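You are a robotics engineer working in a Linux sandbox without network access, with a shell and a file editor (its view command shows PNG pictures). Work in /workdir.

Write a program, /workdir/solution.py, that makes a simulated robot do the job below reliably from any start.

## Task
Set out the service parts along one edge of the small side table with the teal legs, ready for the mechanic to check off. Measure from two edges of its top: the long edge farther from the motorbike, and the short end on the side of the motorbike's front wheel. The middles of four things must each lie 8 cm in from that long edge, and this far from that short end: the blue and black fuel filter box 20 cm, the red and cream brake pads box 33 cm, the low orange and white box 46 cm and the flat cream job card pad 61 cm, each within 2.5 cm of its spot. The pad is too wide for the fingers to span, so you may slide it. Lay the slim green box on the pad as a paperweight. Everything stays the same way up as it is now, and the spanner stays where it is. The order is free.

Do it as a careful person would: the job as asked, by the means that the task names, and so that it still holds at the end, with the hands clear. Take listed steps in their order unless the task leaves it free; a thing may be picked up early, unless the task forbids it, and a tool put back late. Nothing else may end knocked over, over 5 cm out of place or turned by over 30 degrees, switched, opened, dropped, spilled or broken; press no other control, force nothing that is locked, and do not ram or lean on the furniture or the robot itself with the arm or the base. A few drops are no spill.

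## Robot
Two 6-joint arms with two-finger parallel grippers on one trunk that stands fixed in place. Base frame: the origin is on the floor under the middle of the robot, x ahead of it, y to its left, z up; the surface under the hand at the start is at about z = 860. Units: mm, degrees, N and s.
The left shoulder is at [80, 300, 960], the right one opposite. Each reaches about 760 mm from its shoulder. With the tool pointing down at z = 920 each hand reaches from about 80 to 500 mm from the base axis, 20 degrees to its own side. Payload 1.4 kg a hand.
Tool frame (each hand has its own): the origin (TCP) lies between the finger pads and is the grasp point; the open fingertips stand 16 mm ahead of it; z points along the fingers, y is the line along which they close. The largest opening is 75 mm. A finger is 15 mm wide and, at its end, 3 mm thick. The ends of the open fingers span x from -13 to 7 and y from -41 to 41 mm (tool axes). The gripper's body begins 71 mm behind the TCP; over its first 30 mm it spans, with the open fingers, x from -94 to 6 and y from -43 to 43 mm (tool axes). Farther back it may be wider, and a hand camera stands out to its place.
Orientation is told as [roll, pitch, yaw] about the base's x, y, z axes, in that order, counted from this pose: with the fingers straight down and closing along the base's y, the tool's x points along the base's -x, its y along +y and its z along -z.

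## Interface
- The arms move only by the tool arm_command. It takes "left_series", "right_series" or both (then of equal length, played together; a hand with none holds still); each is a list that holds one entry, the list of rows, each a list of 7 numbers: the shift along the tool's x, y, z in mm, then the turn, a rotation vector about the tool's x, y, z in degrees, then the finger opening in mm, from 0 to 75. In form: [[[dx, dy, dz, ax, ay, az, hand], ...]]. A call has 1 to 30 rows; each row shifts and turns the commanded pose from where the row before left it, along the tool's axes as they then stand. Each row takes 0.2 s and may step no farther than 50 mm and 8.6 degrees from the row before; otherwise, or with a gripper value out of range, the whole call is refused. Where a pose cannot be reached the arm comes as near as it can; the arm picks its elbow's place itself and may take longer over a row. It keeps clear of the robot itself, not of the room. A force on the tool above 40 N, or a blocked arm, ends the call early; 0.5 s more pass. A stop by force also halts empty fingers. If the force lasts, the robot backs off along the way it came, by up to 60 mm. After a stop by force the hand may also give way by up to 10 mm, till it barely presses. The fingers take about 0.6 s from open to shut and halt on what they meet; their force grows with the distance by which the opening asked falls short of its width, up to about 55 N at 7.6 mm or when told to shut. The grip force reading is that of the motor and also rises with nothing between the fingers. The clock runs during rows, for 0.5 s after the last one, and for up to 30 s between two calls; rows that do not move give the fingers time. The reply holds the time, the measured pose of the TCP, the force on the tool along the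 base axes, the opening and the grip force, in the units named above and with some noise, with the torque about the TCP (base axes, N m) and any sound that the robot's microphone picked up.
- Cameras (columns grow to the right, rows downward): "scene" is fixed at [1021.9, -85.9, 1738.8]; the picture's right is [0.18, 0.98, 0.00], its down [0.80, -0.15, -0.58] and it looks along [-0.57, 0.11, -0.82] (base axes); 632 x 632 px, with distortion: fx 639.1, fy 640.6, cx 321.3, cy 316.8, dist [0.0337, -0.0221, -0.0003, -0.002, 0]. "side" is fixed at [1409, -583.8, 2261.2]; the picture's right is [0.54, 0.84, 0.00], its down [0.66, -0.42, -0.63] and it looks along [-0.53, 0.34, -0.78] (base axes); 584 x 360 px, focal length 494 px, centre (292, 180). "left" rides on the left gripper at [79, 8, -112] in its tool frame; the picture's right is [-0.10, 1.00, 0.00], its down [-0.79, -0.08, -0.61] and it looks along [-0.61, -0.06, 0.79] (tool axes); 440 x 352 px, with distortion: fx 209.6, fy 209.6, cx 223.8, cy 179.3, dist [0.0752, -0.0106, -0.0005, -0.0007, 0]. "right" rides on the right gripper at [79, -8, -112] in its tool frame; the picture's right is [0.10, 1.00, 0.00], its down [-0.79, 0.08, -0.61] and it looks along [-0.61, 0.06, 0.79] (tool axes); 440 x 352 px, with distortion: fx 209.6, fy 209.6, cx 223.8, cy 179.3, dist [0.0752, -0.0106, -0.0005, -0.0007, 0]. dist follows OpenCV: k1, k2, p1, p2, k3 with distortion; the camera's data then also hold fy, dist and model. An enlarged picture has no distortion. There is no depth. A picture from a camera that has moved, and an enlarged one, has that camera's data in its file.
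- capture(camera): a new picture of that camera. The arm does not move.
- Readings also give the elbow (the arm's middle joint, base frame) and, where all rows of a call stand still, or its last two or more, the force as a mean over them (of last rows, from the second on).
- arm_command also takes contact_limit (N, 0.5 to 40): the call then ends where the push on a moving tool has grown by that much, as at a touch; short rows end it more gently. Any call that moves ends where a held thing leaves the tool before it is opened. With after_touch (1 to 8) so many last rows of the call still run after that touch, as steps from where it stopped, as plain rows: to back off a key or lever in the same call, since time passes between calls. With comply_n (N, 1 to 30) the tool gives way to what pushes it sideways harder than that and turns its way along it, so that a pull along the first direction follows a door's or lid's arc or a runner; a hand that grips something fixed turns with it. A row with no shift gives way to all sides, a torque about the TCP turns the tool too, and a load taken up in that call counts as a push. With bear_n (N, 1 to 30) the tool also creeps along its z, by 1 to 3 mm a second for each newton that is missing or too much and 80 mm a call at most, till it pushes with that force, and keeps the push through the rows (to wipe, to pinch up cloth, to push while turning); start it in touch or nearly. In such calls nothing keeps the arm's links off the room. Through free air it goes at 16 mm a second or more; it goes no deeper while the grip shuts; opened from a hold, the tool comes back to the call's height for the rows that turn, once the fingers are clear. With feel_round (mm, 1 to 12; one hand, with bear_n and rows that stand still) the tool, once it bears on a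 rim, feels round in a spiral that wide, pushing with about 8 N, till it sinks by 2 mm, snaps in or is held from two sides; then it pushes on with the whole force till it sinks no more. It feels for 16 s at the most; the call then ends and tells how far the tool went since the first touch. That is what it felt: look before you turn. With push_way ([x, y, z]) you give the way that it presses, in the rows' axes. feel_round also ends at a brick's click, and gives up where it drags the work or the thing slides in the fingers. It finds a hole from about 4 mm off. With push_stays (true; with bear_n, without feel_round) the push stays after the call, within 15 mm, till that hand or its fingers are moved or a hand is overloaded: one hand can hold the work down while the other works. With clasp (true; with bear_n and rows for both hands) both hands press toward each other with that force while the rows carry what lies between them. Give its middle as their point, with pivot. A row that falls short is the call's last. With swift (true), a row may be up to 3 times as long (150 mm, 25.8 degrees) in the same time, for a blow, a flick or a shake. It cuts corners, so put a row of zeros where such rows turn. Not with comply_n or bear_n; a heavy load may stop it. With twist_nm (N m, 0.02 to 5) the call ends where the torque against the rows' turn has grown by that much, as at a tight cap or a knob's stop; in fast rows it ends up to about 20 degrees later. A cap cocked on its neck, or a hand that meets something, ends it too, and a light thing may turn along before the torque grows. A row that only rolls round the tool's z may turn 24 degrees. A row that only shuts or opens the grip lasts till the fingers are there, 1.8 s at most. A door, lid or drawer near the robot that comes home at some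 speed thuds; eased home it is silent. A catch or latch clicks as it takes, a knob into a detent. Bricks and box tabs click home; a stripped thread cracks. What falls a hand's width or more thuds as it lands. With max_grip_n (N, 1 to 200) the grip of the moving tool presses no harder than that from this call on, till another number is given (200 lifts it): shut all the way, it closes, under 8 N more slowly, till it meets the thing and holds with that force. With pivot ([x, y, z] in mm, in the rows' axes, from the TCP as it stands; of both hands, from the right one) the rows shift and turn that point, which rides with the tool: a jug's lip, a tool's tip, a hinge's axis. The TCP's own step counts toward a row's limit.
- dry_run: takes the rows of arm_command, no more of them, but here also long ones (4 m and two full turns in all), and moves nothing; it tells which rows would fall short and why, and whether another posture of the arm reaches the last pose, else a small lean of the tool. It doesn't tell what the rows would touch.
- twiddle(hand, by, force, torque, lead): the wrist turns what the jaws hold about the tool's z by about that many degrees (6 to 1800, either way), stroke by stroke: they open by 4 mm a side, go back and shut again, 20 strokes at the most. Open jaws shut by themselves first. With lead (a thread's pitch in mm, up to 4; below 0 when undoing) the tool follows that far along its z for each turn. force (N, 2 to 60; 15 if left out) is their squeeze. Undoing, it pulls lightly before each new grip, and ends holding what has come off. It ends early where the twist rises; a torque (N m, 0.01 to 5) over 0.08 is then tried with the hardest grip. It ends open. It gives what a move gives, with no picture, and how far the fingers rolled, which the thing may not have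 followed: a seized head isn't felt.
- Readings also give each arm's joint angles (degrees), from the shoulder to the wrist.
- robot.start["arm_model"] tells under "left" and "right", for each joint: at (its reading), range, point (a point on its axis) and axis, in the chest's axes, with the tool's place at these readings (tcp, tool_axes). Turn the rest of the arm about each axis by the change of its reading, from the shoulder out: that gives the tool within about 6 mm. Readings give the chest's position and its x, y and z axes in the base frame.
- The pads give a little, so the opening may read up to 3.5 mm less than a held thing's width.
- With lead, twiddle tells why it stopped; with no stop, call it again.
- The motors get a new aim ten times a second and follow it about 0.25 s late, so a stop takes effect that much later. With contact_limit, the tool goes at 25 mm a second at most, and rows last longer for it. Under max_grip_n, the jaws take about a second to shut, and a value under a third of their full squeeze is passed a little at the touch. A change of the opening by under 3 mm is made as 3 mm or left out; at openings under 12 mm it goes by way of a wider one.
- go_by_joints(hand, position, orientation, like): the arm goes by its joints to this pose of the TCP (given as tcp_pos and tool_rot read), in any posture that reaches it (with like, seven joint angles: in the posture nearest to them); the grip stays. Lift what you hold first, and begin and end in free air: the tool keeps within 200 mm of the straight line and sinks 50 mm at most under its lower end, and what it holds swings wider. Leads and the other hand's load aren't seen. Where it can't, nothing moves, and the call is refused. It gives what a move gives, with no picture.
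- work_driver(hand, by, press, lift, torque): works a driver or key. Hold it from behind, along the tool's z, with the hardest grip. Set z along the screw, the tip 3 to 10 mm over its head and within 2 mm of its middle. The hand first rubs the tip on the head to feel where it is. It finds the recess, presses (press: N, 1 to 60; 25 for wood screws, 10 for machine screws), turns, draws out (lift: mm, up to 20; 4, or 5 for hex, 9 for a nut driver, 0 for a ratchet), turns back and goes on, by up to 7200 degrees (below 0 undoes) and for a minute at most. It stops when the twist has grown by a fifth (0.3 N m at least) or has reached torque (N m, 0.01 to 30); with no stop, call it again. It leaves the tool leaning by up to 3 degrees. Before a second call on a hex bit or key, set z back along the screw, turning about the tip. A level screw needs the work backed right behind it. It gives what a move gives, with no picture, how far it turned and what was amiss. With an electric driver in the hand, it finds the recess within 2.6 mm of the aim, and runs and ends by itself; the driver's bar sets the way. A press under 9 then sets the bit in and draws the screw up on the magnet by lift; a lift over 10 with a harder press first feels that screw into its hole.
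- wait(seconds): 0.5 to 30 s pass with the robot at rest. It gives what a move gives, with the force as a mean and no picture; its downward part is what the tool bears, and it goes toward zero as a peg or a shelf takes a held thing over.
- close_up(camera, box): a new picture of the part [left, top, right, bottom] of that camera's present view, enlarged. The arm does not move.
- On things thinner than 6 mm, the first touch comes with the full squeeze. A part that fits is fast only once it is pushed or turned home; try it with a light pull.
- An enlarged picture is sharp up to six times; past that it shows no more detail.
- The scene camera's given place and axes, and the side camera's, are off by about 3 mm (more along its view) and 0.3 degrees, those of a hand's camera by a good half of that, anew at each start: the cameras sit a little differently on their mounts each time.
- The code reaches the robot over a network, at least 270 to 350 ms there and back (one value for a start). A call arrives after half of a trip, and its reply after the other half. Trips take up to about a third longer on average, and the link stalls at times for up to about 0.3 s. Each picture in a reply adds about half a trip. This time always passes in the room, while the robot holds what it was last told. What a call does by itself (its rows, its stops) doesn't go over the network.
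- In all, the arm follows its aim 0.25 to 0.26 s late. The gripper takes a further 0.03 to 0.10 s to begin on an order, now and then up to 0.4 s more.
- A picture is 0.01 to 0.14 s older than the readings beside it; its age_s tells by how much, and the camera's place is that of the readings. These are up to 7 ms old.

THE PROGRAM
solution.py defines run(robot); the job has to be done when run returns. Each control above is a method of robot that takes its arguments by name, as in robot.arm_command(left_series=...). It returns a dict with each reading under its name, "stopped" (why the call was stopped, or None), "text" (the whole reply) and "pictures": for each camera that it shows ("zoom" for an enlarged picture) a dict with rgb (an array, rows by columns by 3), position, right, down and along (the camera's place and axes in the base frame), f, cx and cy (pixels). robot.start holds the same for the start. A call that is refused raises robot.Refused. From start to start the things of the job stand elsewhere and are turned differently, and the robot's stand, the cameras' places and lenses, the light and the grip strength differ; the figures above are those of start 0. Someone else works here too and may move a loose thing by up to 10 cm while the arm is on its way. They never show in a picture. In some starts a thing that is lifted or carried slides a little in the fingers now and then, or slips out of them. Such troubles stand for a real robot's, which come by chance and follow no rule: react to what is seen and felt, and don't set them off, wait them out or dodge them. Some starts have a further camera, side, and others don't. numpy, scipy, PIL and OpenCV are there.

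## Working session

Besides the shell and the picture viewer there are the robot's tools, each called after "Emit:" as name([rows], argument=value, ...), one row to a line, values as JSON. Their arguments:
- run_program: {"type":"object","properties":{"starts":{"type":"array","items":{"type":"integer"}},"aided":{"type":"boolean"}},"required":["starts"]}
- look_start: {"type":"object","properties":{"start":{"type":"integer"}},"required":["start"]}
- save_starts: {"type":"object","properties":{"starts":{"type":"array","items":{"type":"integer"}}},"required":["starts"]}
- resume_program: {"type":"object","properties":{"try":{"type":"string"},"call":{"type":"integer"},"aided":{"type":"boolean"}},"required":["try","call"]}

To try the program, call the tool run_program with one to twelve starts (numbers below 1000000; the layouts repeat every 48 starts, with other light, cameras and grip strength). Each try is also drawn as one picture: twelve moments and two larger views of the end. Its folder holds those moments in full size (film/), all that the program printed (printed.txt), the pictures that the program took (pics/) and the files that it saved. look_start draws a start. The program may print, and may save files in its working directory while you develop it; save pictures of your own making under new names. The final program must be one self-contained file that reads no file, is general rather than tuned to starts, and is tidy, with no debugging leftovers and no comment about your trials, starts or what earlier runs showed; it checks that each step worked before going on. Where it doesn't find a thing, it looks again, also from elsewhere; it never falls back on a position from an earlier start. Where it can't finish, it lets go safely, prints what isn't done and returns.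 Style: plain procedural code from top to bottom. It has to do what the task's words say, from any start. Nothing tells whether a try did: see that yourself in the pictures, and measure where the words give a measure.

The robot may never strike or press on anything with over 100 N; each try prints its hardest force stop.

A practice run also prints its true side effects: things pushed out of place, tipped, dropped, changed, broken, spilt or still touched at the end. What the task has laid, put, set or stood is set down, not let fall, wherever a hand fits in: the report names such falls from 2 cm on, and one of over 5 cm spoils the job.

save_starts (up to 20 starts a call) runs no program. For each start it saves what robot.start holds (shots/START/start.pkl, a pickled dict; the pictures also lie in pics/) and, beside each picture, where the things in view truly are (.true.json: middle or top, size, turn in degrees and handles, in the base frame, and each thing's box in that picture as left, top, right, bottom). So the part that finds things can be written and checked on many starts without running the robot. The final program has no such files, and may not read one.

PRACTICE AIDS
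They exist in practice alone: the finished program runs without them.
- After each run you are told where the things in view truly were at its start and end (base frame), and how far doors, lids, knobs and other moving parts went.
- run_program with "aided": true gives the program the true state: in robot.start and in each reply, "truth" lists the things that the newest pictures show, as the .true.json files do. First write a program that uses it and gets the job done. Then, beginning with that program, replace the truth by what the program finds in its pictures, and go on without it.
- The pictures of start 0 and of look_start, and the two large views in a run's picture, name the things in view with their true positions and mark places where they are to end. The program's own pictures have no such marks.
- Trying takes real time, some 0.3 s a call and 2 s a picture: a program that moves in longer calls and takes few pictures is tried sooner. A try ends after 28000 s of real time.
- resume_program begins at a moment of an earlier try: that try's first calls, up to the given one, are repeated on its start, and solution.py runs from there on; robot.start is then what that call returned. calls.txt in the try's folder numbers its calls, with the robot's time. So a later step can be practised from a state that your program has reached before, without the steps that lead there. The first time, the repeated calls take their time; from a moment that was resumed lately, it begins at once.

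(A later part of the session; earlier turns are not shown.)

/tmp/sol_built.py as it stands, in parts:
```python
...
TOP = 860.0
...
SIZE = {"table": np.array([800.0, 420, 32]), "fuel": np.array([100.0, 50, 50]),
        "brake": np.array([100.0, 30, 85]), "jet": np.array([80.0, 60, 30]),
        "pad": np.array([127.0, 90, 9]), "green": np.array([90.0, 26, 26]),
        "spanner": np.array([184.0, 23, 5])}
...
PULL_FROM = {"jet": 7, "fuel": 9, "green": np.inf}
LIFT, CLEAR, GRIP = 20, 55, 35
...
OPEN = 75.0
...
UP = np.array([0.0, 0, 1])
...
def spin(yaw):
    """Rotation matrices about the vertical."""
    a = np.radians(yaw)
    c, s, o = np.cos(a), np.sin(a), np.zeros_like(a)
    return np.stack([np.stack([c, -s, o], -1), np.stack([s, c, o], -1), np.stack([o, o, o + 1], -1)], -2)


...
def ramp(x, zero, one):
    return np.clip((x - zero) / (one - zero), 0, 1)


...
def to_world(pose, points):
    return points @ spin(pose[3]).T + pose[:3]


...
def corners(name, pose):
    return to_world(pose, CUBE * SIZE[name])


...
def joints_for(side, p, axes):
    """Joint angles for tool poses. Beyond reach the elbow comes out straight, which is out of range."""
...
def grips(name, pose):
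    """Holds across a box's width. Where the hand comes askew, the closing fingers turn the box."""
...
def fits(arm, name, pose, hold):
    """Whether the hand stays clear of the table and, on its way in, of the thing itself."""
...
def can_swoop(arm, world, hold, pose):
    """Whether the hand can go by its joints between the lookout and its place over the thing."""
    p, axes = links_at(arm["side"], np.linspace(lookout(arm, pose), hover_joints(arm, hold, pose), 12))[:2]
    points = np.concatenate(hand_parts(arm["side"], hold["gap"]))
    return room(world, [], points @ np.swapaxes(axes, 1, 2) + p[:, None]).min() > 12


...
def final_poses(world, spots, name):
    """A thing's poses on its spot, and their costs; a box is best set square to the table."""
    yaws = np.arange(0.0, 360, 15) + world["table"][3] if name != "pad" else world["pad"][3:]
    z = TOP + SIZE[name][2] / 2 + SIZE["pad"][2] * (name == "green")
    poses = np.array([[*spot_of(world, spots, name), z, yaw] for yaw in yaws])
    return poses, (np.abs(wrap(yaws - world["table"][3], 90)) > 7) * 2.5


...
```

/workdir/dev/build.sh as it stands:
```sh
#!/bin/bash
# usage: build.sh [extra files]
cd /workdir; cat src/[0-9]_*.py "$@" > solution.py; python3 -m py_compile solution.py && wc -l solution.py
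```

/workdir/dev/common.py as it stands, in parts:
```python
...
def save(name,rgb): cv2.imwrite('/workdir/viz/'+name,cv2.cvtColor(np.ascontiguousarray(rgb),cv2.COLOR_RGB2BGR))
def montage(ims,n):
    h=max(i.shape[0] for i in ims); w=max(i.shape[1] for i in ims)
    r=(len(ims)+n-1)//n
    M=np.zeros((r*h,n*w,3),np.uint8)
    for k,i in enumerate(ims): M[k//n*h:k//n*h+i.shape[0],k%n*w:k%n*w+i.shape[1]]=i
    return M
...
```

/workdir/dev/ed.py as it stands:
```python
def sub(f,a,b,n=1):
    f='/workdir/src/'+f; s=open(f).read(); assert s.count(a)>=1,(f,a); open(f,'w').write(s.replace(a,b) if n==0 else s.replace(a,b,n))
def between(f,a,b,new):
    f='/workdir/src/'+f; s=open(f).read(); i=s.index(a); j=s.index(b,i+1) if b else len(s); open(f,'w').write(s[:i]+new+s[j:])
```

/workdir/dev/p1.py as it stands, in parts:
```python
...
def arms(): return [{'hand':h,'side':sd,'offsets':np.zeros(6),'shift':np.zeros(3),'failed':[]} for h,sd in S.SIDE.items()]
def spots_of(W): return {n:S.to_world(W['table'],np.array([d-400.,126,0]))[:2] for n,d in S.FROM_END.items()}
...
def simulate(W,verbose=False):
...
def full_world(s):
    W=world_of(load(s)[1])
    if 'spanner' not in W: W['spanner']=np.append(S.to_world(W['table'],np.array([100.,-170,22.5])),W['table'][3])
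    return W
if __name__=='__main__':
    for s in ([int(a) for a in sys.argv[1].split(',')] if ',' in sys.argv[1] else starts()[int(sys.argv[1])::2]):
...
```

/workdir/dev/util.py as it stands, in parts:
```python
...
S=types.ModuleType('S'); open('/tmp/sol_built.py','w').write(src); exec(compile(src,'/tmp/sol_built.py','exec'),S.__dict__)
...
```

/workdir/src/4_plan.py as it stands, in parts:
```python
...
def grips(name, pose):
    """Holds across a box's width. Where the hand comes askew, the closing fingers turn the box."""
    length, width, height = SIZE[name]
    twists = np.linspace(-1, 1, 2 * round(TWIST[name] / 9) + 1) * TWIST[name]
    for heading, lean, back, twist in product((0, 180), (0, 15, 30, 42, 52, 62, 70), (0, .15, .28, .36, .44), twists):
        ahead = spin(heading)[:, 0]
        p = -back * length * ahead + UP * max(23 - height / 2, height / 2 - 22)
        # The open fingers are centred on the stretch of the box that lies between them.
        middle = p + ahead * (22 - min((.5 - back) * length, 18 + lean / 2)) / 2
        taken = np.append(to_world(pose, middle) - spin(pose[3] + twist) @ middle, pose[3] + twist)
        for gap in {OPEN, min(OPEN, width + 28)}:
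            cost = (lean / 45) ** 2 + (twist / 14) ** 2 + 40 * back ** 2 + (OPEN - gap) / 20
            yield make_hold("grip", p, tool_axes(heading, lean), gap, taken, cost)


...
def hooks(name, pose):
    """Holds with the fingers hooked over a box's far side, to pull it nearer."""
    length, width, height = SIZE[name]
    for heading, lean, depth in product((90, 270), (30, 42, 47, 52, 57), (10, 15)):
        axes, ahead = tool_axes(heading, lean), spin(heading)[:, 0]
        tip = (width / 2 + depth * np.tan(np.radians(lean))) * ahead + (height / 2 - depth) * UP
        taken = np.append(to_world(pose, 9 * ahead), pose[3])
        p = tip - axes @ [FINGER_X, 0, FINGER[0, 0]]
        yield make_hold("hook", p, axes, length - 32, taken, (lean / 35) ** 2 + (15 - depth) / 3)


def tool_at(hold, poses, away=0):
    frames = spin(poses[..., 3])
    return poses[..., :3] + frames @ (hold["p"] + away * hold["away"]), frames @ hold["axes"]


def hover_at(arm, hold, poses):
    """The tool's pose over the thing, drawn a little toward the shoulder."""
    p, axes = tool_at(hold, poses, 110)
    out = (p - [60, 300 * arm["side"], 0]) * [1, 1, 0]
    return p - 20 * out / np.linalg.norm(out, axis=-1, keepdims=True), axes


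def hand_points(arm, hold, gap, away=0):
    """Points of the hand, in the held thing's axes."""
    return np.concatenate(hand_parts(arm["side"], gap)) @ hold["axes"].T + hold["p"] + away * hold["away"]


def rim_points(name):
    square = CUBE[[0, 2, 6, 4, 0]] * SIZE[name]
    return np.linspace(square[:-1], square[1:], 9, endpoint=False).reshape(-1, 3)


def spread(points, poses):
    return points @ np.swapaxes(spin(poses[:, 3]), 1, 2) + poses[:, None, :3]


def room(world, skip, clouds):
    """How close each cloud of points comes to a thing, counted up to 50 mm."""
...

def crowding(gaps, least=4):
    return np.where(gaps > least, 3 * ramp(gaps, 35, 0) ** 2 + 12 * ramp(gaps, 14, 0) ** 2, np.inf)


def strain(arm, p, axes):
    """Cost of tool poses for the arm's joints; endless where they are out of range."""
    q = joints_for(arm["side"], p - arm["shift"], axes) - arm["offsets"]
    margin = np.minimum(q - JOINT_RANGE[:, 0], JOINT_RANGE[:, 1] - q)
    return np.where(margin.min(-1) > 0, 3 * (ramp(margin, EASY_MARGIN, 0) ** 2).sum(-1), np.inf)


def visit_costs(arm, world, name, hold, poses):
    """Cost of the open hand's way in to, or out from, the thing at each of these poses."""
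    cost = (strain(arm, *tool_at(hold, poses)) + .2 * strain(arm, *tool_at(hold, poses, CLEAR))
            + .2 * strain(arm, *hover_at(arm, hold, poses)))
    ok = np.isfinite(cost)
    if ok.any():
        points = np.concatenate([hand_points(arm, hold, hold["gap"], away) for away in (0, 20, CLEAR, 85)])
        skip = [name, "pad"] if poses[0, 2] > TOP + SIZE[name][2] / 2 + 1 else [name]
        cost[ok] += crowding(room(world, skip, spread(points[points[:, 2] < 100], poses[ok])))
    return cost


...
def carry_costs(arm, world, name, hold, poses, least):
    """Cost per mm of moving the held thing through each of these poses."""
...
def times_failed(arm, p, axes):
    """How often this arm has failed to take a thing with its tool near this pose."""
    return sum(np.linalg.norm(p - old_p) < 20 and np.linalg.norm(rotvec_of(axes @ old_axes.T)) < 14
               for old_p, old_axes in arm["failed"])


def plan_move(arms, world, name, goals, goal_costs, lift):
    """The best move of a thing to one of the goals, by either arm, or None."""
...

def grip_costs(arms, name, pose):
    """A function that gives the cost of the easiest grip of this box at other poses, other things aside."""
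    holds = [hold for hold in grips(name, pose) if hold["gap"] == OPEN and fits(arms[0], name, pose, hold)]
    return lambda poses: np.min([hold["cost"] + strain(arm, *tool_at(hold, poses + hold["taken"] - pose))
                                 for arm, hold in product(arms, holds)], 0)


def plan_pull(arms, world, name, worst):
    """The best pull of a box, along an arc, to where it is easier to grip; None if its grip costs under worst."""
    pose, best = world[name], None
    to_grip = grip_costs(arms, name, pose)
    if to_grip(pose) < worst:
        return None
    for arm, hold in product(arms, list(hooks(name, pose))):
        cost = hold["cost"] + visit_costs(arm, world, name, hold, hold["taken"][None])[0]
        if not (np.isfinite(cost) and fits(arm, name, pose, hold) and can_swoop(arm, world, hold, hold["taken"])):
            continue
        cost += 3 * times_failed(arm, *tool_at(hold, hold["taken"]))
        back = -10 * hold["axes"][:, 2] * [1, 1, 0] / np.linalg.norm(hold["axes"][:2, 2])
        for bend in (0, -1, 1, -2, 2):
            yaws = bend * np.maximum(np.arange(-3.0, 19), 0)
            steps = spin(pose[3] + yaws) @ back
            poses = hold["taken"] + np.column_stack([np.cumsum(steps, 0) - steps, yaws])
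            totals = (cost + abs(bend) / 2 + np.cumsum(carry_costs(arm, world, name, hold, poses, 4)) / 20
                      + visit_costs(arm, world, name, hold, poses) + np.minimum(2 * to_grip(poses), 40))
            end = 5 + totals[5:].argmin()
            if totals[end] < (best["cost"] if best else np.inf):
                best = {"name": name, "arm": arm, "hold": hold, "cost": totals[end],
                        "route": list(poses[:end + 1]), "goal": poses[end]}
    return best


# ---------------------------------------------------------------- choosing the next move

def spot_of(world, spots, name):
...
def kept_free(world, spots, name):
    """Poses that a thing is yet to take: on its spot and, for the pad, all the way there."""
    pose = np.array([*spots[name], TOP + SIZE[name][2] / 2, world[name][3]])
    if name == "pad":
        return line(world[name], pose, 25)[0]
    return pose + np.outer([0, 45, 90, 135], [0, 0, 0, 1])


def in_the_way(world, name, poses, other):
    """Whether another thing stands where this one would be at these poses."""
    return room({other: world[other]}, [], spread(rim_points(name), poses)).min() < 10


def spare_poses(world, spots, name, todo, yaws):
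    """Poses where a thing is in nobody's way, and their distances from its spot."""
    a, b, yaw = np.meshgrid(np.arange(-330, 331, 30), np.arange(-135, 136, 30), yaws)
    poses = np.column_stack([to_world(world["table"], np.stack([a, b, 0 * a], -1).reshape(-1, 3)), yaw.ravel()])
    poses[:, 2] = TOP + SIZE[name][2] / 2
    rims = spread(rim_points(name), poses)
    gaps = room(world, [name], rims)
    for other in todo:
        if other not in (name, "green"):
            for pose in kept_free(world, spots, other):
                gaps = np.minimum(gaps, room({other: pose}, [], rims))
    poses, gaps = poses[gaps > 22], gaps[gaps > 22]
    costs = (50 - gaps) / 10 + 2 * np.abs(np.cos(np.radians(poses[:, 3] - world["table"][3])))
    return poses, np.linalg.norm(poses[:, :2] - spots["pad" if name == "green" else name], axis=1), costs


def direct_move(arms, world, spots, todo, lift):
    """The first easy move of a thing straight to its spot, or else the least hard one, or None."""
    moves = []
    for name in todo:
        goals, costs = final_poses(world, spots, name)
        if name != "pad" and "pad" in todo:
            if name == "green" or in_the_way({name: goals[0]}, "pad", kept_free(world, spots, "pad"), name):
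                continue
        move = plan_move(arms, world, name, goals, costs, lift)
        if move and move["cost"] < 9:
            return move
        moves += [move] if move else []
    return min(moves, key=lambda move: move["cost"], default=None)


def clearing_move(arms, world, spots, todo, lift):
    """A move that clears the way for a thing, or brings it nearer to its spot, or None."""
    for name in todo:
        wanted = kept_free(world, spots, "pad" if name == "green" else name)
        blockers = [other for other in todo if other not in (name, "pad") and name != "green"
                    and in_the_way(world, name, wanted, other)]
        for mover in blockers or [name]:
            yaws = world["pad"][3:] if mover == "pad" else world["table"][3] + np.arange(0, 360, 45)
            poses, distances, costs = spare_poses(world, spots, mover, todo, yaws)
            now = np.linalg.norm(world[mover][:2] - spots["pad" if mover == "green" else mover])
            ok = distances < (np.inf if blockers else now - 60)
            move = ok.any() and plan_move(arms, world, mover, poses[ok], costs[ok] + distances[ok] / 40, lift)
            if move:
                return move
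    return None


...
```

```bash
cd /workdir/dev; python3 - <<'E'
from ed import *
sub('4_plan.py','''        tip = (width / 2 + depth * np.tan(np.radians(lean))) * ahead + (height / 2 - depth) * UP
        taken = np.append(to_world(pose, 9 * ahead), pose[3])
''','''        tip = (width / 2 + 9 + depth * np.tan(np.radians(lean))) * ahead + (height / 2 - depth) * UP
''')
sub('4_plan.py','length - 32, taken, (lean','length - 32, pose, (lean')
between('4_plan.py','def hover_at','def hand_points','''def hover_at(arm, hold, poses):
    """The tool's pose over the thing, drawn toward the shoulder: a little, and more where the arm is stretched."""
    p, axes = tool_at(hold, poses, 110)
    out = (p - [60, 300 * arm["side"], 0]) * [1, 1, 0]
    out /= np.linalg.norm(out, axis=-1, keepdims=True)
    elbow = joints_for(arm["side"], p - 20 * out, axes)[..., 2:3]
    return p - (20 + 35 * ramp(elbow, 55, 20)) * out, axes


''')
between('4_plan.py','def visit_costs','    ok = np','''def reach_costs(arm, hold, poses):
    """Cost for the joints of reaching down to the thing at each of these poses."""
    return (strain(arm, *tool_at(hold, poses)) + .2 * strain(arm, *tool_at(hold, poses, CLEAR))
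            + .2 * strain(arm, *hover_at(arm, hold, poses)))


def visit_costs(arm, world, name, hold, poses):
    """Cost of the open hand's way in to, or out from, the thing at each of these poses."""
    cost = reach_costs(arm, hold, poses)
''')
sub('4_plan.py','strain(arm, *tool_at(hold, poses + hold["taken"] - pose))','reach_costs(arm, hold, poses + hold["taken"] - pose)')
sub('4_plan.py','''    for heading, lean, back, twist in product((0, 180), (0, 15, 30, 42, 52, 62, 70), (0, .15, .28, .36, .44), twists):
''','''    backs = (0, .15, .28, .36, .44)[:5 if width < 40 else 3]
    for heading, lean, back, twist in product((0, 180), (0, 15, 30, 42, 52, 62, 70), backs, twists):
''')
s=open('p1.py').read().replace("""W['table'][3])
    return W""","""W['table'][3])
    if s==38: W['spanner'][1]-=200
    return W""")
open('p1.py','w').write(s)
E
bash build.sh; export OMP_NUM_THREADS=1; python3 p1.py 0 > /tmp/a.txt & python3 p1.py 1 > /tmp/b.txt; wait; cat /tmp/a.txt /tmp/b.txt | sort -n
```

```text
1458 solution.py
0 OK pad~:l l15 c1 | green:l l52 t-10 c6 | jet:l l42 c1 | fuel:r l30 c1 | brake:r l42 t-27 c7 8s
1 OK pad~:l l15 c1 | green:l l42 c2 | jet:r l52 t-7 b12 c6 | fuel:r l15 c1 | brake:r l42 t-27 c7 9s
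2 OK pad~:l l15 c1 | green:l l52 t-10 c7 | jet:l l52 t7 b22 c8 | fuel:r l30 c2 | brake:r l42 t-27 c7 9s
3 OK pad~:l l30 c3 | green:l l42 t-10 c4 | jet:l l42 c2 | fuel:r l52 c3 | brake:r l52 t-18 c5 8s
4 OK jet^:l l47 c14 STAGE[572. 366.  83.] | pad~:l l15 c1 | fuel:l l30 c2 | brake:l l70 t27 c9 | green:l l42 b-40 c13 | jet:l l42 t-7 c3 18s
5 OK pad~:l l15 c3 | green:l l42 c3 | jet:l l42 c2 | brake:r l52 t-18 c6 | fuel:r l42 c3 10s
6 OK pad~:l l15 c1 | brake:r l42 t-9 c2 | jet:r l52 c4 | fuel:r l42 c3 | green:l l52 t40 b25 c17 24s
7 OK pad~:l l30 c3 | green:l l42 c3 | jet:l l42 c2 | fuel:r l30 c1 | brake:r l42 t-27 c7 8s
8 OK pad~:l l30 c3 | green:l l52 c6 | jet:l l42 c2 | fuel:r l30 c2 | brake:r l42 t-27 c6 9s
9 OK pad~:l l15 c0 | green:l l0 t10 b14 c4 | jet:l l42 c3 | fuel:l l30 c2 | brake:r l62 t-9 c5 10s
10 OK pad~:l l15 c1 | green:l l42 t-10 c6 | jet:l l42 t7 c7 | fuel:l l42 c4 | brake:r l30 t-9 c2 10s
11 OK jet^:l l30 c3 STAGE[384. 231.  83.] | fuel:r l15 c1 | brake:r l70 t-18 c8 | jet:r l42 t-7 c7 STAGE[505.  60. 360.] | pad~:l l15 c1 | green:l l42 c4 | jet:l l42 c2 14s
12 OK pad~:l l15 c2 | green:l l42 c3 | jet:l l52 c3 | fuel:r l15 c2 | brake:r l42 t-18 c5 8s
13 OK pad~:l l15 c1 | jet:l l42 c2 | green:l l42 t-30 c7 | fuel:r l30 c1 | brake:r l52 t-18 c6 10s
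14 OK pad~:l l15 c1 | green:l l42 c3 | fuel:r l15 c1 | jet:r l42 t7 c2 | brake:r l70 t-36 b-28 c16 7s
15 FAIL jet^:l l42 c7 STAGE[ 553.  180. -119.] | pad~:l l15 c2 | brake:r l30 t-9 c4 | fuel:r l15 c1 | STUCK ['green', 'jet'] 23s
16 OK pad~:l l30 c3 | green:l l42 c2 | jet:r l42 c2 | fuel:r l42 t8 c4 | brake:r l42 t-18 c5 8s
17 FAIL fuel:l l42 c1 | brake:r l30 c3 | jet:r l52 c8 STAGE[597.  -4. 225.] | STUCK ['pad', 'green', 'jet'] 14s
18 OK pad~:l l15 c2 | green:l l42 t-10 c4 | jet:l l42 c3 | fuel:l l52 c3 | brake:r l70 t-36 b-28 c16 8s
19 OK pad~:l l15 c0 | jet:l l42 c2 | fuel:l l42 c3 | brake:r l42 t-9 c3 | green:l l42 t20 c10 17s
20 OK pad~:l l30 c4 | green:r l52 c3 | jet:r l42 c2 | fuel:r l30 c1 | brake:r l42 t-27 c7 8s
21 OK pad~:l l15 c1 | green:l l42 c6 | jet:l l42 t-7 c4 | fuel:l l42 c3 | brake:r l52 t-18 c5 10s
22 OK pad~:l l15 c1 | green:r l52 t-10 c4 | jet:l l42 c2 | fuel:r l15 c0 | brake:r l52 t-27 c8 8s
23 OK pad~:l l30 c3 | jet:l l42 c1 | green:l l52 t-10 c7 | fuel:r l30 c1 | brake:r l70 t-36 b-28 c15 13s
24 OK pad~:l l15 c1 | green:l l42 c2 | jet:l l42 c3 | fuel:l l52 t-8 c5 | brake:r l42 t-9 c2 10s
25 OK pad~:l l15 c1 | green:l l42 t20 c7 | jet:l l42 c9 | fuel:l l42 t-8 c3 | brake:l l70 t18 c6 11s
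26 OK pad~:l l15 c2 | green:l l52 t-10 c5 | jet:r l42 c2 | fuel:r l30 c3 | brake:r l42 t-27 c6 8s
27 OK pad~:l l15 c4 | green:l l42 t-30 c8 | jet:r l42 t-7 c2 | fuel:r l15 c1 | brake:r l70 t27 c11 9s
28 OK pad~:l l15 c2 | green:l l42 c3 | jet:l l42 c1 | fuel:l l52 c3 | brake:r l42 t-9 c3 8s
29 OK pad~:l l15 c1 | green:l l42 c4 | jet:r l42 t-7 c2 | fuel:r l30 c1 | brake:r l30 t-27 c7 7s
30 OK pad~:l l15 c1 | green:l l42 c3 | jet:l l42 c5 | fuel:l l30 c2 | brake:l l62 t9 c4 9s
31 OK pad~:l l15 c1 | green:l l42 c2 | jet:l l42 c2 | fuel:r l30 c1 | brake:r l42 t27 c7 8s
32 OK pad~:l l15 c1 | green:l l42 t-10 c4 | jet:l l52 t7 c3 | fuel:r l30 c2 | brake:r l70 t-27 b-15 c11 8s
33 OK pad~:l l30 b14 c7 | jet^:r l57 c8 STAGE[491. -84.  95.] | green:l l42 c3 | jet:l l42 c2 | fuel:r l15 c1 | brake:r l70 t45 b44 c24 9s
34 OK pad~:l l15 c1 | green:l l42 c2 | jet:l l42 c2 | fuel:r l42 c2 | brake:r l70 t-27 c11 8s
35 OK pad~:l l15 c1 | green:l l52 t30 c9 | jet:l l42 t-7 c2 | brake:r l42 t-9 c2 | fuel:r l52 c5 10s
37 OK pad~:l l15 c1 | green:l l42 c4 | fuel:r l30 c1 | brake:l l30 c1 | jet:r l42 c3 10s
38 OK pad~:l l30 c3 | jet:l l42 c2 | fuel:r l42 c2 | brake:r l30 t-27 c7 | green:l l52 t30 b-32 c17 21s
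39 OK pad~:l l15 c2 | green:l l42 c3 | jet:l l42 c2 | fuel:r l15 c0 | brake:r l52 t-18 c5 8s
```

```bash
cd /workdir/dev; cat > p2.py <<'E'
from p1 import *
def plot(W,moves=()):
    im=np.full((520,1000,3),255,np.uint8); f=lambda P:np.round(np.stack([500-P[:,1],800-P[:,0]],1)).astype(np.int32)
    for n,p in W.items():
        c=S.corners(n,p)[[0,2,6,4]]; cv2.polylines(im,[f(c)],True,dict(table=(0,0,0),green=(0,160,0),jet=(255,140,0),fuel=(0,0,255),brake=(255,0,0),pad=(150,150,0),spanner=(90,90,90))[n],2)
    for n,p in spots_of(W).items(): cv2.circle(im,tuple(f(p[None])[0].tolist()),4,(255,0,255),-1)
    return im
if __name__=='__main__':
    s=int(sys.argv[1]); W0=full_world(s); ok,out,moves=simulate(W0); W=moves[-1][0]; print(out); A=arms(); sp=spots_of(W)
    save('a.png',montage([plot(W0),plot(W)],2))
    for name in sys.argv[2:]:
        rows=[]
        for arm in A:
            for h in S.grips(name,W[name]):
                r=S.reach_costs(arm,h,h['taken'][None])[0]
                if np.isfinite(r) and S.fits(arm,name,W[name],h):
                    g,gc=S.final_poses(W,sp,name)
                    rows.append((round(h['cost']+r,1),arm['hand'],np.degrees(np.arccos(-h['axes'][2,2])).round(),h['taken'][3].round(),h['p'][0],S.visit_costs(arm,W,name,h,h['taken'][None])[0].round(1),S.visit_costs(arm,W,name,h,g).min().round(1),S.can_swoop(arm,W,h,h['taken'])))
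        print(name,W[name]); [print('  ',r) for r in sorted(rows)[:10]]
E
python3 p2.py 15 jet green; python3 - <<'E'
from p1 import *
W=full_world(11); A=arms(); pose=W['jet']
for h in S.grips('jet',pose):
    arm=A[0]; st=S.strain(arm,*S.tool_at(h,h['taken']))
    if np.isfinite(st) and h['cost']<1.5: print(round(h['cost'],1),h['axes'][:,2],h['taken'][3],st.round(1),S.strain(arm,*S.tool_at(h,h['taken'],55)),S.strain(arm,*S.hover_at(arm,h,h['taken'])),S.joints_for(1,*S.hover_at(arm,h,h['taken'])),S.fits(arm,'jet',pose,h))
E
```

```text
['jet^:l l42 c7 STAGE[ 553.  180. -119.]', 'pad~:l l15 c2', 'brake:r l30 t-9 c4', 'fuel:r l15 c1', "STUCK ['green', 'jet']"]
jet [ 552.8  180.4  875.  -119. ]
   (1.5, 'left', 42.0, -126.0, 0.0, inf, 0.1, True)
   (2.0, 'left', 52.0, -126.0, 0.0, inf, 0.2, True)
   (2.5, 'left', 42.0, -126.0, 12.0, inf, 0.0, True)
   (3.1, 'left', 52.0, -126.0, 12.0, inf, 0.3, True)
   (4.4, 'right', 52.0, -126.0, 12.0, inf, 1.2, True)
   (5.2, 'right', 52.0, -126.0, 22.400000000000002, inf, 1.1, True)
   (5.5, 'right', 52.0, -119.0, 22.400000000000002, inf, 1.1, True)
   (7.3, 'right', 52.0, -112.0, 22.400000000000002, inf, 1.1, True)
green [508. 239. 873. -97.]
   (3.1, 'left', 42.0, -77.0, 0.0, 7.3, 0.0, True)
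   (3.2, 'left', 42.0, -117.0, 0.0, inf, 0.0, True)
   (3.8, 'left', 52.0, -77.0, 0.0, 7.6, 0.0, True)
   (4.0, 'left', 52.0, -117.0, 0.0, inf, 0.0, True)
   (4.1, 'left', 42.0, -77.0, -13.5, 1.1, 0.0, True)
   (4.1, 'left', 42.0, -77.0, 0.0, inf, 0.0, True)
   (4.3, 'left', 42.0, -117.0, 0.0, inf, 0.0, True)
   (4.3, 'left', 42.0, -117.0, 13.5, inf, 0.0, True)
   (4.9, 'left', 52.0, -77.0, -13.5, 1.5, 0.0, True)
   (5.2, 'left', 42.0, -77.0, -13.5, 1.3, 0.0, True)
0.2 [ 0.  0. -1.] 76.0 0.1 inf inf [ -4.7  38.5  50.   91.5   0.  -80.7] True
0.0 [ 0.  0. -1.] 83.0 0.1 inf inf [ -4.7  38.2  50.4  91.4   0.  -87.7] True
0.2 [ 0.  0. -1.] 90.0 0.5 3.4887026836362676 inf [ -4.8  37.7  51.2  91.    0.  -94.8] True
1.2 [ 0.  0. -1.] 76.0 0.0 inf inf [ -6.2  38.5  50.   91.5   0.  -82.2] True
0.9 [ 0.  0. -1.] 83.0 0.2 inf inf [ -6.2  38.2  50.5  91.3   0.  -89.2] True
1.2 [ 0.  0. -1.] 90.0 0.6 3.588983329066714 inf [ -6.3  37.7  51.3  91.    0.  -96.3] True
0.4 [ 0.3  0.  -1. ] 76.0 0.1 inf inf [-12.9  37.8  50.1  91.8  15.  -88.9] False
0.1 [ 0.3  0.  -1. ] 83.0 0.6 inf inf [-12.9  37.9  49.9  93.8  14.9 -96.1] False
0.4 [ 0.3  0.  -1. ] 90.0 1.7 inf inf [ -12.9   37.7   50.2   95.4   14.6 -103.3] False
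1.3 [ 0.3  0.  -1. ] 76.0 0.1 inf inf [-14.4  37.9  50.   92.2  15.  -90.4] False
1.0 [ 0.3  0.  -1. ] 83.0 0.8 inf inf [-14.4  37.9  50.   94.1  14.9 -97.7] False
1.3 [ 0.3  0.  -1. ] 90.0 2.1 inf inf [ -14.3   37.5   50.7   95.7   14.5 -104.8] False
0.7 [ 0.5  0.  -0.9] 76.0 0.4 inf inf [-21.1  39.4  50.   94.7  29.7 -98.2] False
0.4 [ 0.5  0.  -0.9] 83.0 2.5 inf inf [ -21.1   38.2   52.    97.8   29.  -106.2] False
1.3 [ 0.5  0.  -0.9] 83.0 3.3 inf inf [ -22.5   39.5   49.8   99.4   28.8 -107.8] False
1.1 [ 0.7  0.  -0.7] 76.0 1.5 inf inf [ -27.3   42.    50.2   99.5   40.6 -107.6] True
0.2 [ 0.  0. -1.] 76.0 0.1 inf inf [-16.5  38.2  50.4  91.4   0.   87.5] True
0.0 [ 0.  0. -1.] 83.0 0.1 inf inf [-16.5  38.5  50.   91.6   0.   80.5] True
0.2 [ 0.  0. -1.] 90.0 0.2 inf inf [-16.4  38.4  50.2  91.5   0.   73.6] True
1.2 [ 0.  0. -1.] 76.0 0.1 inf inf [-15.   38.1  50.6  91.3   0.   89. ] True
0.9 [ 0.  0. -1.] 83.0 0.0 inf inf [-15.   38.4  50.1  91.5   0.   82. ] True
1.2 [ 0.  0. -1.] 90.0 0.1 inf inf [-15.   38.5  50.   91.5   0.   75. ] True
0.4 [-0.3  0.  -1. ] 76.0 0.6 inf inf [ -8.3  37.9  49.9  93.7 -14.9  95.9] False
0.1 [-0.3  0.  -1. ] 83.0 0.0 inf inf [ -8.3  37.8  50.2  91.7 -15.   88.6] False
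0.4 [-0.3  0.  -1. ] 90.0 0.0 2.5978575664488686 inf [ -8.3  37.4  50.8  89.6 -14.8  81.4] False
1.3 [-0.3  0.  -1. ] 76.0 0.7 inf inf [ -6.8  37.9  49.9  94.1 -14.9  97.4] False
1.0 [-0.3  0.  -1. ] 83.0 0.1 inf inf [ -6.8  37.8  50.1  92.1 -15.   90.2] False
1.3 [-0.3  0.  -1. ] 90.0 0.0 2.8088692505533834 inf [ -6.8  37.4  50.7  90.  -14.9  82.9] False
0.7 [-0.5  0.  -0.9] 76.0 2.4 inf inf [ -0.1  37.8  52.7  97.4 -29.  105.9] False
0.4 [-0.5  0.  -0.9] 83.0 0.4 inf inf [ -0.1  39.3  50.1  94.6 -29.8  97.9] False
0.7 [-0.5  0.  -0.9] 90.0 0.0 1.6613973878533326 inf [ -0.2  37.9  52.4  89.6 -30.   89.7] False
1.3 [-0.5  0.  -0.9] 83.0 0.6 inf inf [  1.4  39.4  49.9  95.5 -29.6  99.6] False
0.9 [-0.7  0.  -0.7] 83.0 1.3 inf inf [  6.   42.1  50.   99.4 -40.7 107.3] True
1.1 [-0.7  0.  -0.7] 90.0 0.1 2.3237936869145495 inf [  5.9  40.2  52.9  92.2 -41.7  97.9] True
1.3 [-0.8  0.  -0.6] 83.0 4.0 inf inf [ 10.9  43.7  53.1 104.7 -48.6 117.7] True
```

View /workdir/viz/a.png

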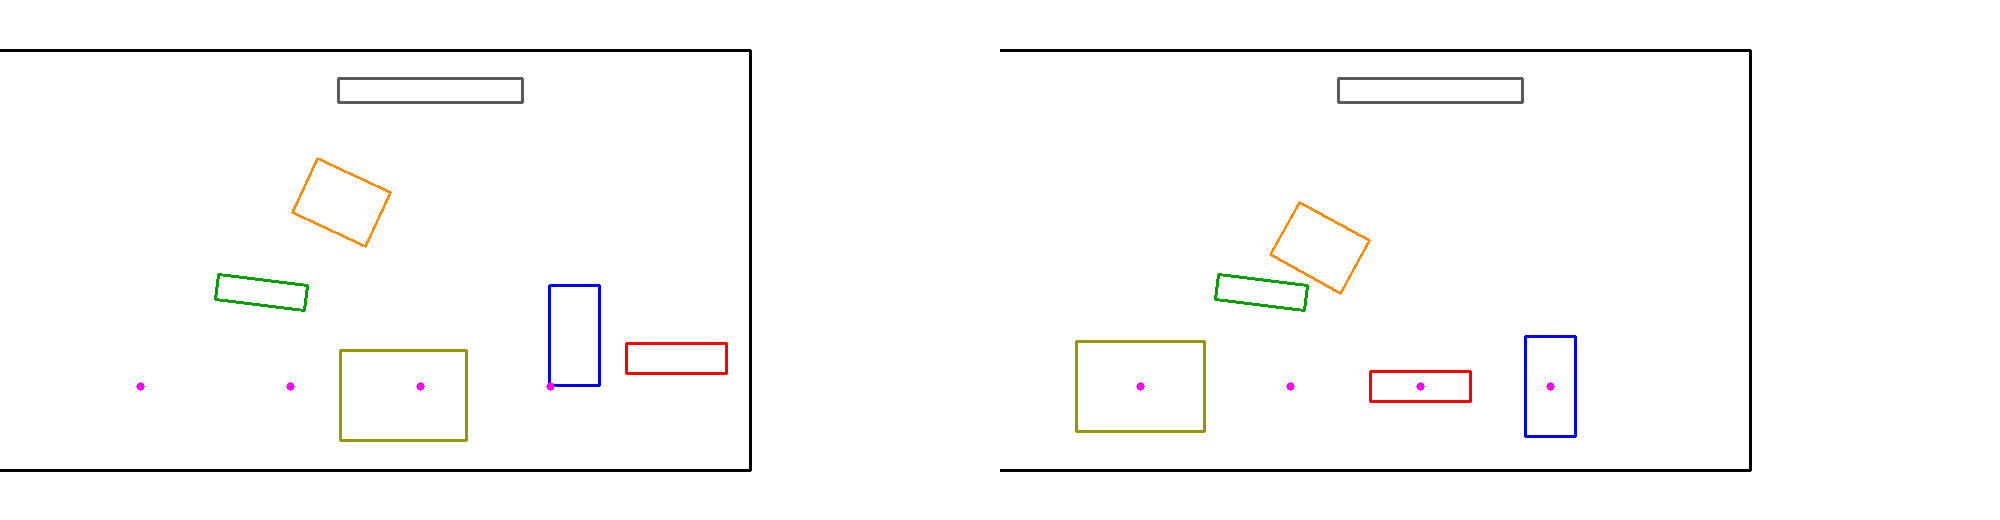

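```bash
cd /workdir/dev; python3 - <<'E'
from ed import *
between('4_plan.py','def grip_costs','# ---------------------------------------------------------------- choosing','''def grip_costs(arms, name, pose):
    """A function that gives the cost of the easiest grip of this box at other poses, other things aside."""
    holds = [hold for hold in grips(name, pose) if hold["gap"] == OPEN and fits(arms[0], name, pose, hold)]
    return lambda poses: np.min([hold["cost"] + reach_costs(arm, hold, poses + hold["taken"] - pose)
                                 for arm, hold in product(arms, holds)], 0)


def plan_pull(arms, world, name, reserved):
    """The best pull of a box that is hard to grip, along an arc, to where that is easy; or None."""
    pose, best = world[name], None
    to_grip = grip_costs(arms, name, pose)
    if to_grip(pose) < PULL_FROM[name]:
        return None
    for arm, hold in product(arms, list(hooks(name, pose))):
        cost = hold["cost"] + visit_costs(arm, world, name, hold, pose[None])[0]
        if not (np.isfinite(cost) and fits(arm, name, pose, hold) and can_swoop(arm, world, hold, pose)):
            continue
        cost += 3 * times_failed(arm, *tool_at(hold, pose))
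        back = -10 * hold["axes"][:, 2] * [1, 1, 0] / np.linalg.norm(hold["axes"][:2, 2])
        for bend in (0, -1, 1, -2, 2):
            yaws = bend * np.maximum(np.arange(-3.0, 19), 0)
            steps = spin(pose[3] + yaws) @ back
            poses = pose + np.column_stack([np.cumsum(steps, 0) - steps, yaws])
            gaps = free_room(world, name, reserved, poses)
            totals = (cost + abs(bend) / 2 + np.cumsum(carry_costs(arm, world, name, hold, poses, 2)) / 20
                      + visit_costs(arm, world, name, hold, poses) + np.minimum(to_grip(poses), 25) + 12 * ramp(gaps, 35, 5))
            end = 5 + totals[5:].argmin()
            if totals[end] < (best["cost"] if best else np.inf):
                best = {"name": name, "arm": arm, "hold": hold, "cost": totals[end],
                        "route": list(poses[:end + 1]), "goal": poses[end]}
    return best


''')
sub('4_plan.py','def crowding(','''def free_room(world, name, reserved, poses):
    """How close a thing at each of these poses comes to another, or to a reserved (name, pose) of another."""
    rims = spread(rim_points(name), poses)
    return np.min([room(world, [name], rims)] + [room({other: pose}, [name], rims) for other, pose in reserved], 0)


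def crowding(''')
between('4_plan.py','def spare_poses','def direct_move','''def spare_poses(world, name, reserved):
    """Poses where a thing is in nobody's way, and their costs."""
    yaws = world["pad"][3:] if name == "pad" else world["table"][3] + np.arange(0, 360, 45)
    a, b, yaw = np.meshgrid(np.arange(-330, 331, 30), np.arange(-135, 136, 30), yaws)
    poses = np.column_stack([to_world(world["table"], np.stack([a, b, 0 * a], -1).reshape(-1, 3)), yaw.ravel()])
    poses[:, 2] = TOP + SIZE[name][2] / 2
    gaps = free_room(world, name, reserved, poses)
    poses, gaps = poses[gaps > 22], gaps[gaps > 22]
    return poses, (50 - gaps) / 10 + 2 * np.abs(np.cos(np.radians(poses[:, 3] - world["table"][3])))


''')
between('4_plan.py','def clearing_move','','''def clearing_move(arms, world, spots, todo, reserved, lift):
    """A move that clears the way for a thing, or brings it nearer to its spot, or None."""
    for name in todo:
        blockers = [other for other in todo if other not in (name, "pad") and name != "green"
                    and in_the_way(world, name, kept_free(world, spots, name), other)]
        for mover in blockers or [name]:
            poses, costs = spare_poses(world, mover, reserved)
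            spot = spots["pad" if mover == "green" else mover]
            distances = np.linalg.norm(poses[:, :2] - spot, axis=1)
            ok = distances < (np.inf if blockers else np.linalg.norm(world[mover][:2] - spot) - 60)
            move = ok.any() and plan_move(arms, world, mover, poses[ok], costs[ok] + distances[ok] / 40, lift)
            if move:
                return move
    return None


def choose_move(arms, world, spots, todo):
    """The next move. A box that is hard to grip is pulled nearer as soon as there is good room for that."""
    reserved = [(name, pose) for name in todo if name != "green" for pose in kept_free(world, spots, name)]
    pulls = [move for name in todo if name in PULL_FROM and (move := plan_pull(arms, world, name, reserved))]
    pull = min(pulls, key=lambda move: move["cost"], default=None)
    if pull and pull["cost"] < 12:
        return pull
    for lift in (LIFT, 45, 105):
        move = direct_move(arms, world, spots, todo, lift) or pull or clearing_move(arms, world, spots, todo, reserved, lift)
        if move:
            return move
    return None


''')
sub('4_plan.py','''        if name != "pad" and "pad" in todo:
            if name == "green" or in_the_way({name: goals[0]}, "pad", kept_free(world, spots, "pad"), name):
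                continue
''','''        if name != "pad" and "pad" in todo:
            if name == "green" or in_the_way({name: goals[0]}, "pad", kept_free(world, spots, "pad"), name):
                continue
''')
E
bash build.sh; export OMP_NUM_THREADS=1; python3 p1.py 4,11, > /tmp/a.txt 2>&1; python3 p1.py 4,11 > /tmp/a.txt & python3 p1.py 15,33; wait; cat /tmp/a.txt
```

```text
1462 solution.py
15 OK pad~:l l15 c2 | green:l l42 t20 c5 | jet^:l l42 c3 STAGE[ 489.  210. -115.] | jet:l l42 t-7 c2 | brake:r l30 t-9 c4 | fuel:r l15 c1 16s
33 OK pad~:l l30 b14 c7 | jet^:r l57 c8 STAGE[540. -80.  95.] | green:l l42 c3 | jet:l l52 t7 c3 | fuel:r l15 c1 | brake:r l70 t45 b44 c24 10s
4 OK pad~:l l15 c1 | green:l l42 c2 | jet^:l l47 c7 STAGE[563. 372.  71.] | jet:l l42 t-7 c4 | fuel:l l30 c2 | brake:l l70 t27 c9 18s
11 OK jet^:l l30 c10 STAGE[463. 221.  87.] | pad~:l l15 c1 | green:l l42 c5 | jet:l l42 t7 c6 | fuel:r l15 c1 | brake:r l70 t-18 c8 15s
```

Emit:
run_program(starts=[4,11,15,33,9,10,12,13], aided=true)

```text
start 4: the program ran to its end; ended at 358 s after 191 calls; force stops 0; side effects: none; picture: runs/015_start4/film.png
truly, at the start (base frame, mm): job card pad middle [419.0, 214.0, 864.0], turned -90.0 degrees; side table top top [550.0, 150.0, 860.0], turned 90.0 degrees; jet kit box middle [651.0, 356.0, 875.0], turned 83.0 degrees; spark plug box middle [558.0, 426.0, 873.0], turned 175.0 degrees; fuel filter box middle [602.0, 241.0, 885.0], turned 0.0 degrees; brake pads box middle [687.0, 125.0, 902.0], turned -90.0 degrees; 12 mm spanner middle [710.0, 300.0, 863.0], turned -90.0 degrees
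truly, at the end (base frame, mm): job card pad middle [412.0, 353.0, 864.0], turned -92.0 degrees; side table top top [550.0, 150.0, 860.0], turned 90.0 degrees; jet kit box middle [416.0, 206.0, 875.0], turned 0.0 degrees; spark plug box middle [413.0, 352.0, 882.0], turned 180.0 degrees; fuel filter box middle [413.0, -54.0, 885.0], turned 0.0 degrees; brake pads box middle [420.0, 76.0, 902.0], turned 0.0 degrees
All parts are set out.

start 11: the program ran to its end; ended at 393 s after 202 calls; force stops 0; side effects: none; picture: runs/015_start11/film.png
truly, at the start (base frame, mm): job card pad middle [339.0, 93.0, 864.0], turned -90.0 degrees; side table top top [500.0, 0.0, 860.0], turned 90.0 degrees; jet kit box middle [513.0, 215.0, 875.0], turned 83.0 degrees; spark plug box middle [613.0, 234.0, 873.0], turned 49.0 degrees; fuel filter box middle [427.0, -110.0, 885.0], turned 0.0 degrees; brake pads box middle [645.0, -126.0, 902.0], turned -90.0 degrees; 12 mm spanner middle [660.0, 40.0, 863.0], turned -90.0 degrees
truly, at the end (base frame, mm): job card pad middle [363.0, 216.0, 864.0], turned -90.0 degrees; side table top top [500.0, 0.0, 860.0], turned 90.0 degrees; jet kit box middle [365.0, 66.0, 875.0], turned 90.0 degrees; spark plug box middle [370.0, 217.0, 882.0], turned -89.0 degrees; fuel filter box middle [361.0, -196.0, 885.0], turned 0.0 degrees; brake pads box middle [373.0, -63.0, 902.0], turned -179.0 degrees
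Trying again: the orange and white box is not where it was
All parts are set out.

start 15: the program ran to its end; ended at 389 s after 204 calls; force stops 0; side effects: none; picture: runs/015_start15/film.png
truly, at the start (base frame, mm): job card pad middle [405.0, 97.0, 864.0], turned -90.0 degrees; side table top top [550.0, 150.0, 860.0], turned 90.0 degrees; jet kit box middle [598.0, 159.0, 875.0], turned -115.0 degrees; spark plug box middle [508.0, 239.0, 873.0], turned -97.0 degrees; fuel filter box middle [465.0, -74.0, 885.0], turned 0.0 degrees; brake pads box middle [442.0, -176.0, 902.0], turned -90.0 degrees; 12 mm spanner middle [710.0, 70.0, 863.0], turned -90.0 degrees
truly, at the end (base frame, mm): job card pad middle [410.0, 366.0, 864.0], turned -89.0 degrees; side table top top [550.0, 150.0, 860.0], turned 90.0 degrees; jet kit box middle [413.0, 213.0, 875.0], turned -175.0 degrees; spark plug box middle [407.0, 373.0, 882.0], turned -178.0 degrees; fuel filter box middle [416.0, -51.0, 885.0], turned -1.0 degrees; brake pads box middle [416.0, 78.0, 902.0], turned -179.0 degrees
Trying again: the orange and white box is not where it was
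All parts are set out.

start 33: the program ran to its end; ended at 540 s after 287 calls; force stops 1, the hardest at 40 N; side effects: none; picture: runs/015_start33/film.png
truly, at the start (base frame, mm): job card pad middle [537.0, -47.0, 864.0], turned -90.0 degrees; side table top top [550.0, 0.0, 860.0], turned 90.0 degrees; jet kit box middle [650.0, -70.0, 875.0], turned 95.0 degrees; spark plug box middle [612.0, 116.0, 873.0], turned -63.0 degrees; fuel filter box middle [490.0, -254.0, 885.0], turned 0.0 degrees; brake pads box middle [712.0, -328.0, 902.0], turned -90.0 degrees; 12 mm spanner middle [710.0, -122.0, 863.0], turned -90.0 degrees
truly, at the end (base frame, mm): job card pad middle [404.0, 205.0, 864.0], turned -89.0 degrees; side table top top [550.0, 0.0, 860.0], turned 90.0 degrees; jet kit box middle [410.0, 55.0, 875.0], turned -180.0 degrees; spark plug box middle [400.0, 201.0, 882.0], turned -90.0 degrees; fuel filter box middle [413.0, -204.0, 885.0], turned 0.0 degrees; brake pads box middle [422.0, -77.0, 902.0], turned 0.0 degrees
Trying again: the job card pad is not where it was
Trying again: the fuel filter box is not where it was
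Trying again: the brake pads box is not where it was
Trying again: the brake pads box is not where it was
Trying again: the right arm stopped: stopped in row 1 (right hand): the force on the tool passed its limit at 40 N (the readings are from after the stop); the commanded pose is now the measured one
All parts are set out.

start 9: the program ran to its end; ended at 368 s after 199 calls; force stops 0; side effects: none; picture: runs/015_start9/film.png
truly, at the start (base frame, mm): job card pad middle [389.0, 229.0, 864.0], turned -90.0 degrees; side table top top [500.0, 50.0, 860.0], turned 90.0 degrees; jet kit box middle [545.0, 347.0, 875.0], turned 167.0 degrees; spark plug box middle [421.0, 407.0, 873.0], turned 72.0 degrees; fuel filter box middle [553.0, 93.0, 885.0], turned 0.0 degrees; brake pads box middle [587.0, -98.0, 902.0], turned -90.0 degrees; 12 mm spanner middle [660.0, 175.0, 863.0], turned -90.0 degrees
truly, at the end (base frame, mm): job card pad middle [362.0, 264.0, 864.0], turned -90.0 degrees; side table top top [500.0, 50.0, 860.0], turned 90.0 degrees; jet kit box middle [364.0, 106.0, 875.0], turned 180.0 degrees; spark plug box middle [364.0, 262.0, 882.0], turned 1.0 degrees; fuel filter box middle [369.0, -154.0, 885.0], turned -90.0 degrees; brake pads box middle [358.0, -14.0, 902.0], turned -178.0 degrees
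All parts are set out.

start 10: the program ran to its end; ended at 334 s after 181 calls; force stops 0; side effects: none; picture: runs/015_start10/film.png
truly, at the start (base frame, mm): job card pad middle [327.0, 162.0, 864.0], turned -90.0 degrees; side table top top [500.0, 0.0, 860.0], turned 90.0 degrees; jet kit box middle [527.0, 133.0, 875.0], turned 43.0 degrees; spark plug box middle [654.0, 212.0, 873.0], turned -157.0 degrees; fuel filter box middle [530.0, 34.0, 885.0], turned 0.0 degrees; brake pads box middle [477.0, -166.0, 902.0], turned -90.0 degrees; 12 mm spanner middle [660.0, 68.0, 863.0], turned -90.0 degrees
truly, at the end (base frame, mm): job card pad middle [364.0, 214.0, 864.0], turned -91.0 degrees; side table top top [500.0, 0.0, 860.0], turned 90.0 degrees; jet kit box middle [366.0, 62.0, 875.0], turned -5.0 degrees; spark plug box middle [367.0, 216.0, 882.0], turned -179.0 degrees; fuel filter box middle [366.0, -197.0, 885.0], turned -4.0 degrees; brake pads box middle [360.0, -68.0, 902.0], turned -90.0 degrees
Trying again: the fuel filter box is not where it was
All parts are set out.

start 12: the program ran to its end; ended at 504 s after 294 calls; force stops 0; side effects: none; picture: runs/015_start12/film.png
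truly, at the start (base frame, mm): job card pad middle [476.0, 53.0, 864.0], turned -90.0 degrees; side table top top [550.0, 50.0, 860.0], turned 90.0 degrees; jet kit box middle [601.0, 14.0, 875.0], turned 112.0 degrees; spark plug box middle [656.0, 279.0, 873.0], turned 7.0 degrees; fuel filter box middle [480.0, -113.0, 885.0], turned 0.0 degrees; brake pads box middle [502.0, -248.0, 902.0], turned -90.0 degrees; 12 mm spanner middle [710.0, 18.0, 863.0], turned -90.0 degrees
truly, at the end (base frame, mm): job card pad middle [400.0, 259.0, 864.0], turned -88.0 degrees; side table top top [550.0, 50.0, 860.0], turned 90.0 degrees; jet kit box middle [416.0, 102.0, 875.0], turned 179.0 degrees; spark plug box middle [403.0, 259.0, 882.0], turned 0.0 degrees; fuel filter box middle [411.0, -149.0, 885.0], turned 90.0 degrees; brake pads box middle [412.0, -17.0, 902.0], turned -178.0 degrees
Trying again: the green box is not where it was
All parts are set out.

start 13: the program ran to its end; ended at 393 s after 206 calls; force stops 0; side effects: none; picture: runs/015_start13/film.png
truly, at the start (base frame, mm): job card pad middle [418.0, 201.0, 864.0], turned -90.0 degrees; side table top top [550.0, 50.0, 860.0], turned 90.0 degrees; jet kit box middle [544.0, 214.0, 875.0], turned -63.0 degrees; spark plug box middle [623.0, 318.0, 873.0], turned 81.0 degrees; fuel filter box middle [514.0, -29.0, 885.0], turned 0.0 degrees; brake pads box middle [605.0, -177.0, 902.0], turned -90.0 degrees; 12 mm spanner middle [710.0, 145.0, 863.0], turned -90.0 degrees
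truly, at the end (base frame, mm): job card pad middle [414.0, 259.0, 864.0], turned -89.0 degrees; side table top top [550.0, 50.0, 860.0], turned 90.0 degrees; jet kit box middle [415.0, 104.0, 875.0], turned -1.0 degrees; spark plug box middle [417.0, 261.0, 882.0], turned 4.0 degrees; fuel filter box middle [413.0, -153.0, 885.0], turned 0.0 degrees; brake pads box middle [408.0, -23.0, 902.0], turned -179.0 degrees
Trying again: the green box is not where it was
All parts are set out.
```

```bash
cd /workdir/dev; cat > s.sh <<'E'
#!/bin/bash
cd /workdir/runs
for d in $1*; do echo "== $d $(grep ^bike $d/log.txt | awk '{printf "%d %d", $2,$5}') $(grep -E '^MOVE' $d/log.txt | awk '{printf "| %s %s %s l%d t%d ", $2,$3,substr($4,1,1),$6,$8}')"; done
E
chmod +x s.sh; ./s.sh 015
```

```text
== 015_start10 7153 -216 | pad press l l15 t0 | green grip l l42 t-10 | jet grip l l42 t7 | fuel grip r l42 t8 | fuel grip r l30 t0 | brake grip r l42 t-9 
== 015_start11 6844 -188 | jet hook l l30 t0 | jet hook l l30 t0 | pad press l l0 t0 | green grip l l42 t0 | jet grip l l0 t0 | fuel grip r l15 t0 | brake grip r l70 t-18 
== 015_start12 6718 -212 | pad press l l15 t0 | pad press l l15 t0 | pad press l l15 t0 | green grip l l42 t0 | green grip l l42 t0 | green grip l l15 t0 | green grip l l15 t0 | jet grip l l52 t0 | fuel grip r l15 t0 | brake grip r l42 t-18 
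== 015_start13 6602 -224 | pad press l l15 t0 | pad press l l15 t0 | jet grip l l42 t0 | green grip l l42 t-30 | green grip l l42 t-10 | fuel grip r l30 t0 | brake grip r l52 t-18 
== 015_start15 6182 -226 | pad press l l15 t0 | green grip l l42 t-20 | jet hook l l42 t0 | jet hook l l47 t0 | jet grip l l42 t-7 | brake grip r l42 t-9 | fuel grip r l15 t0 
== 015_start33 5746 -118 | pad press l l30 t0 | pad press l l30 t0 | jet hook r l57 t0 | green grip l l42 t0 | jet grip l l52 t0 | fuel grip r l15 t0 | fuel grip r l30 t0 | brake grip r l70 t45 | brake grip r l70 t-45 | brake grip r l62 t45 | brake grip r l30 t0 
== 015_start4 6527 -181 | pad press l l15 t0 | green grip l l42 t0 | jet hook l l47 t0 | jet grip l l42 t0 | fuel grip l l30 t0 | brake grip l l70 t27 
== 015_start9 7188 -203 | pad press l l15 t0 | pad press l l15 t0 | green grip l l0 t10 | jet grip l l42 t0 | fuel grip l l30 t0 | brake grip r l52 t-9 
```

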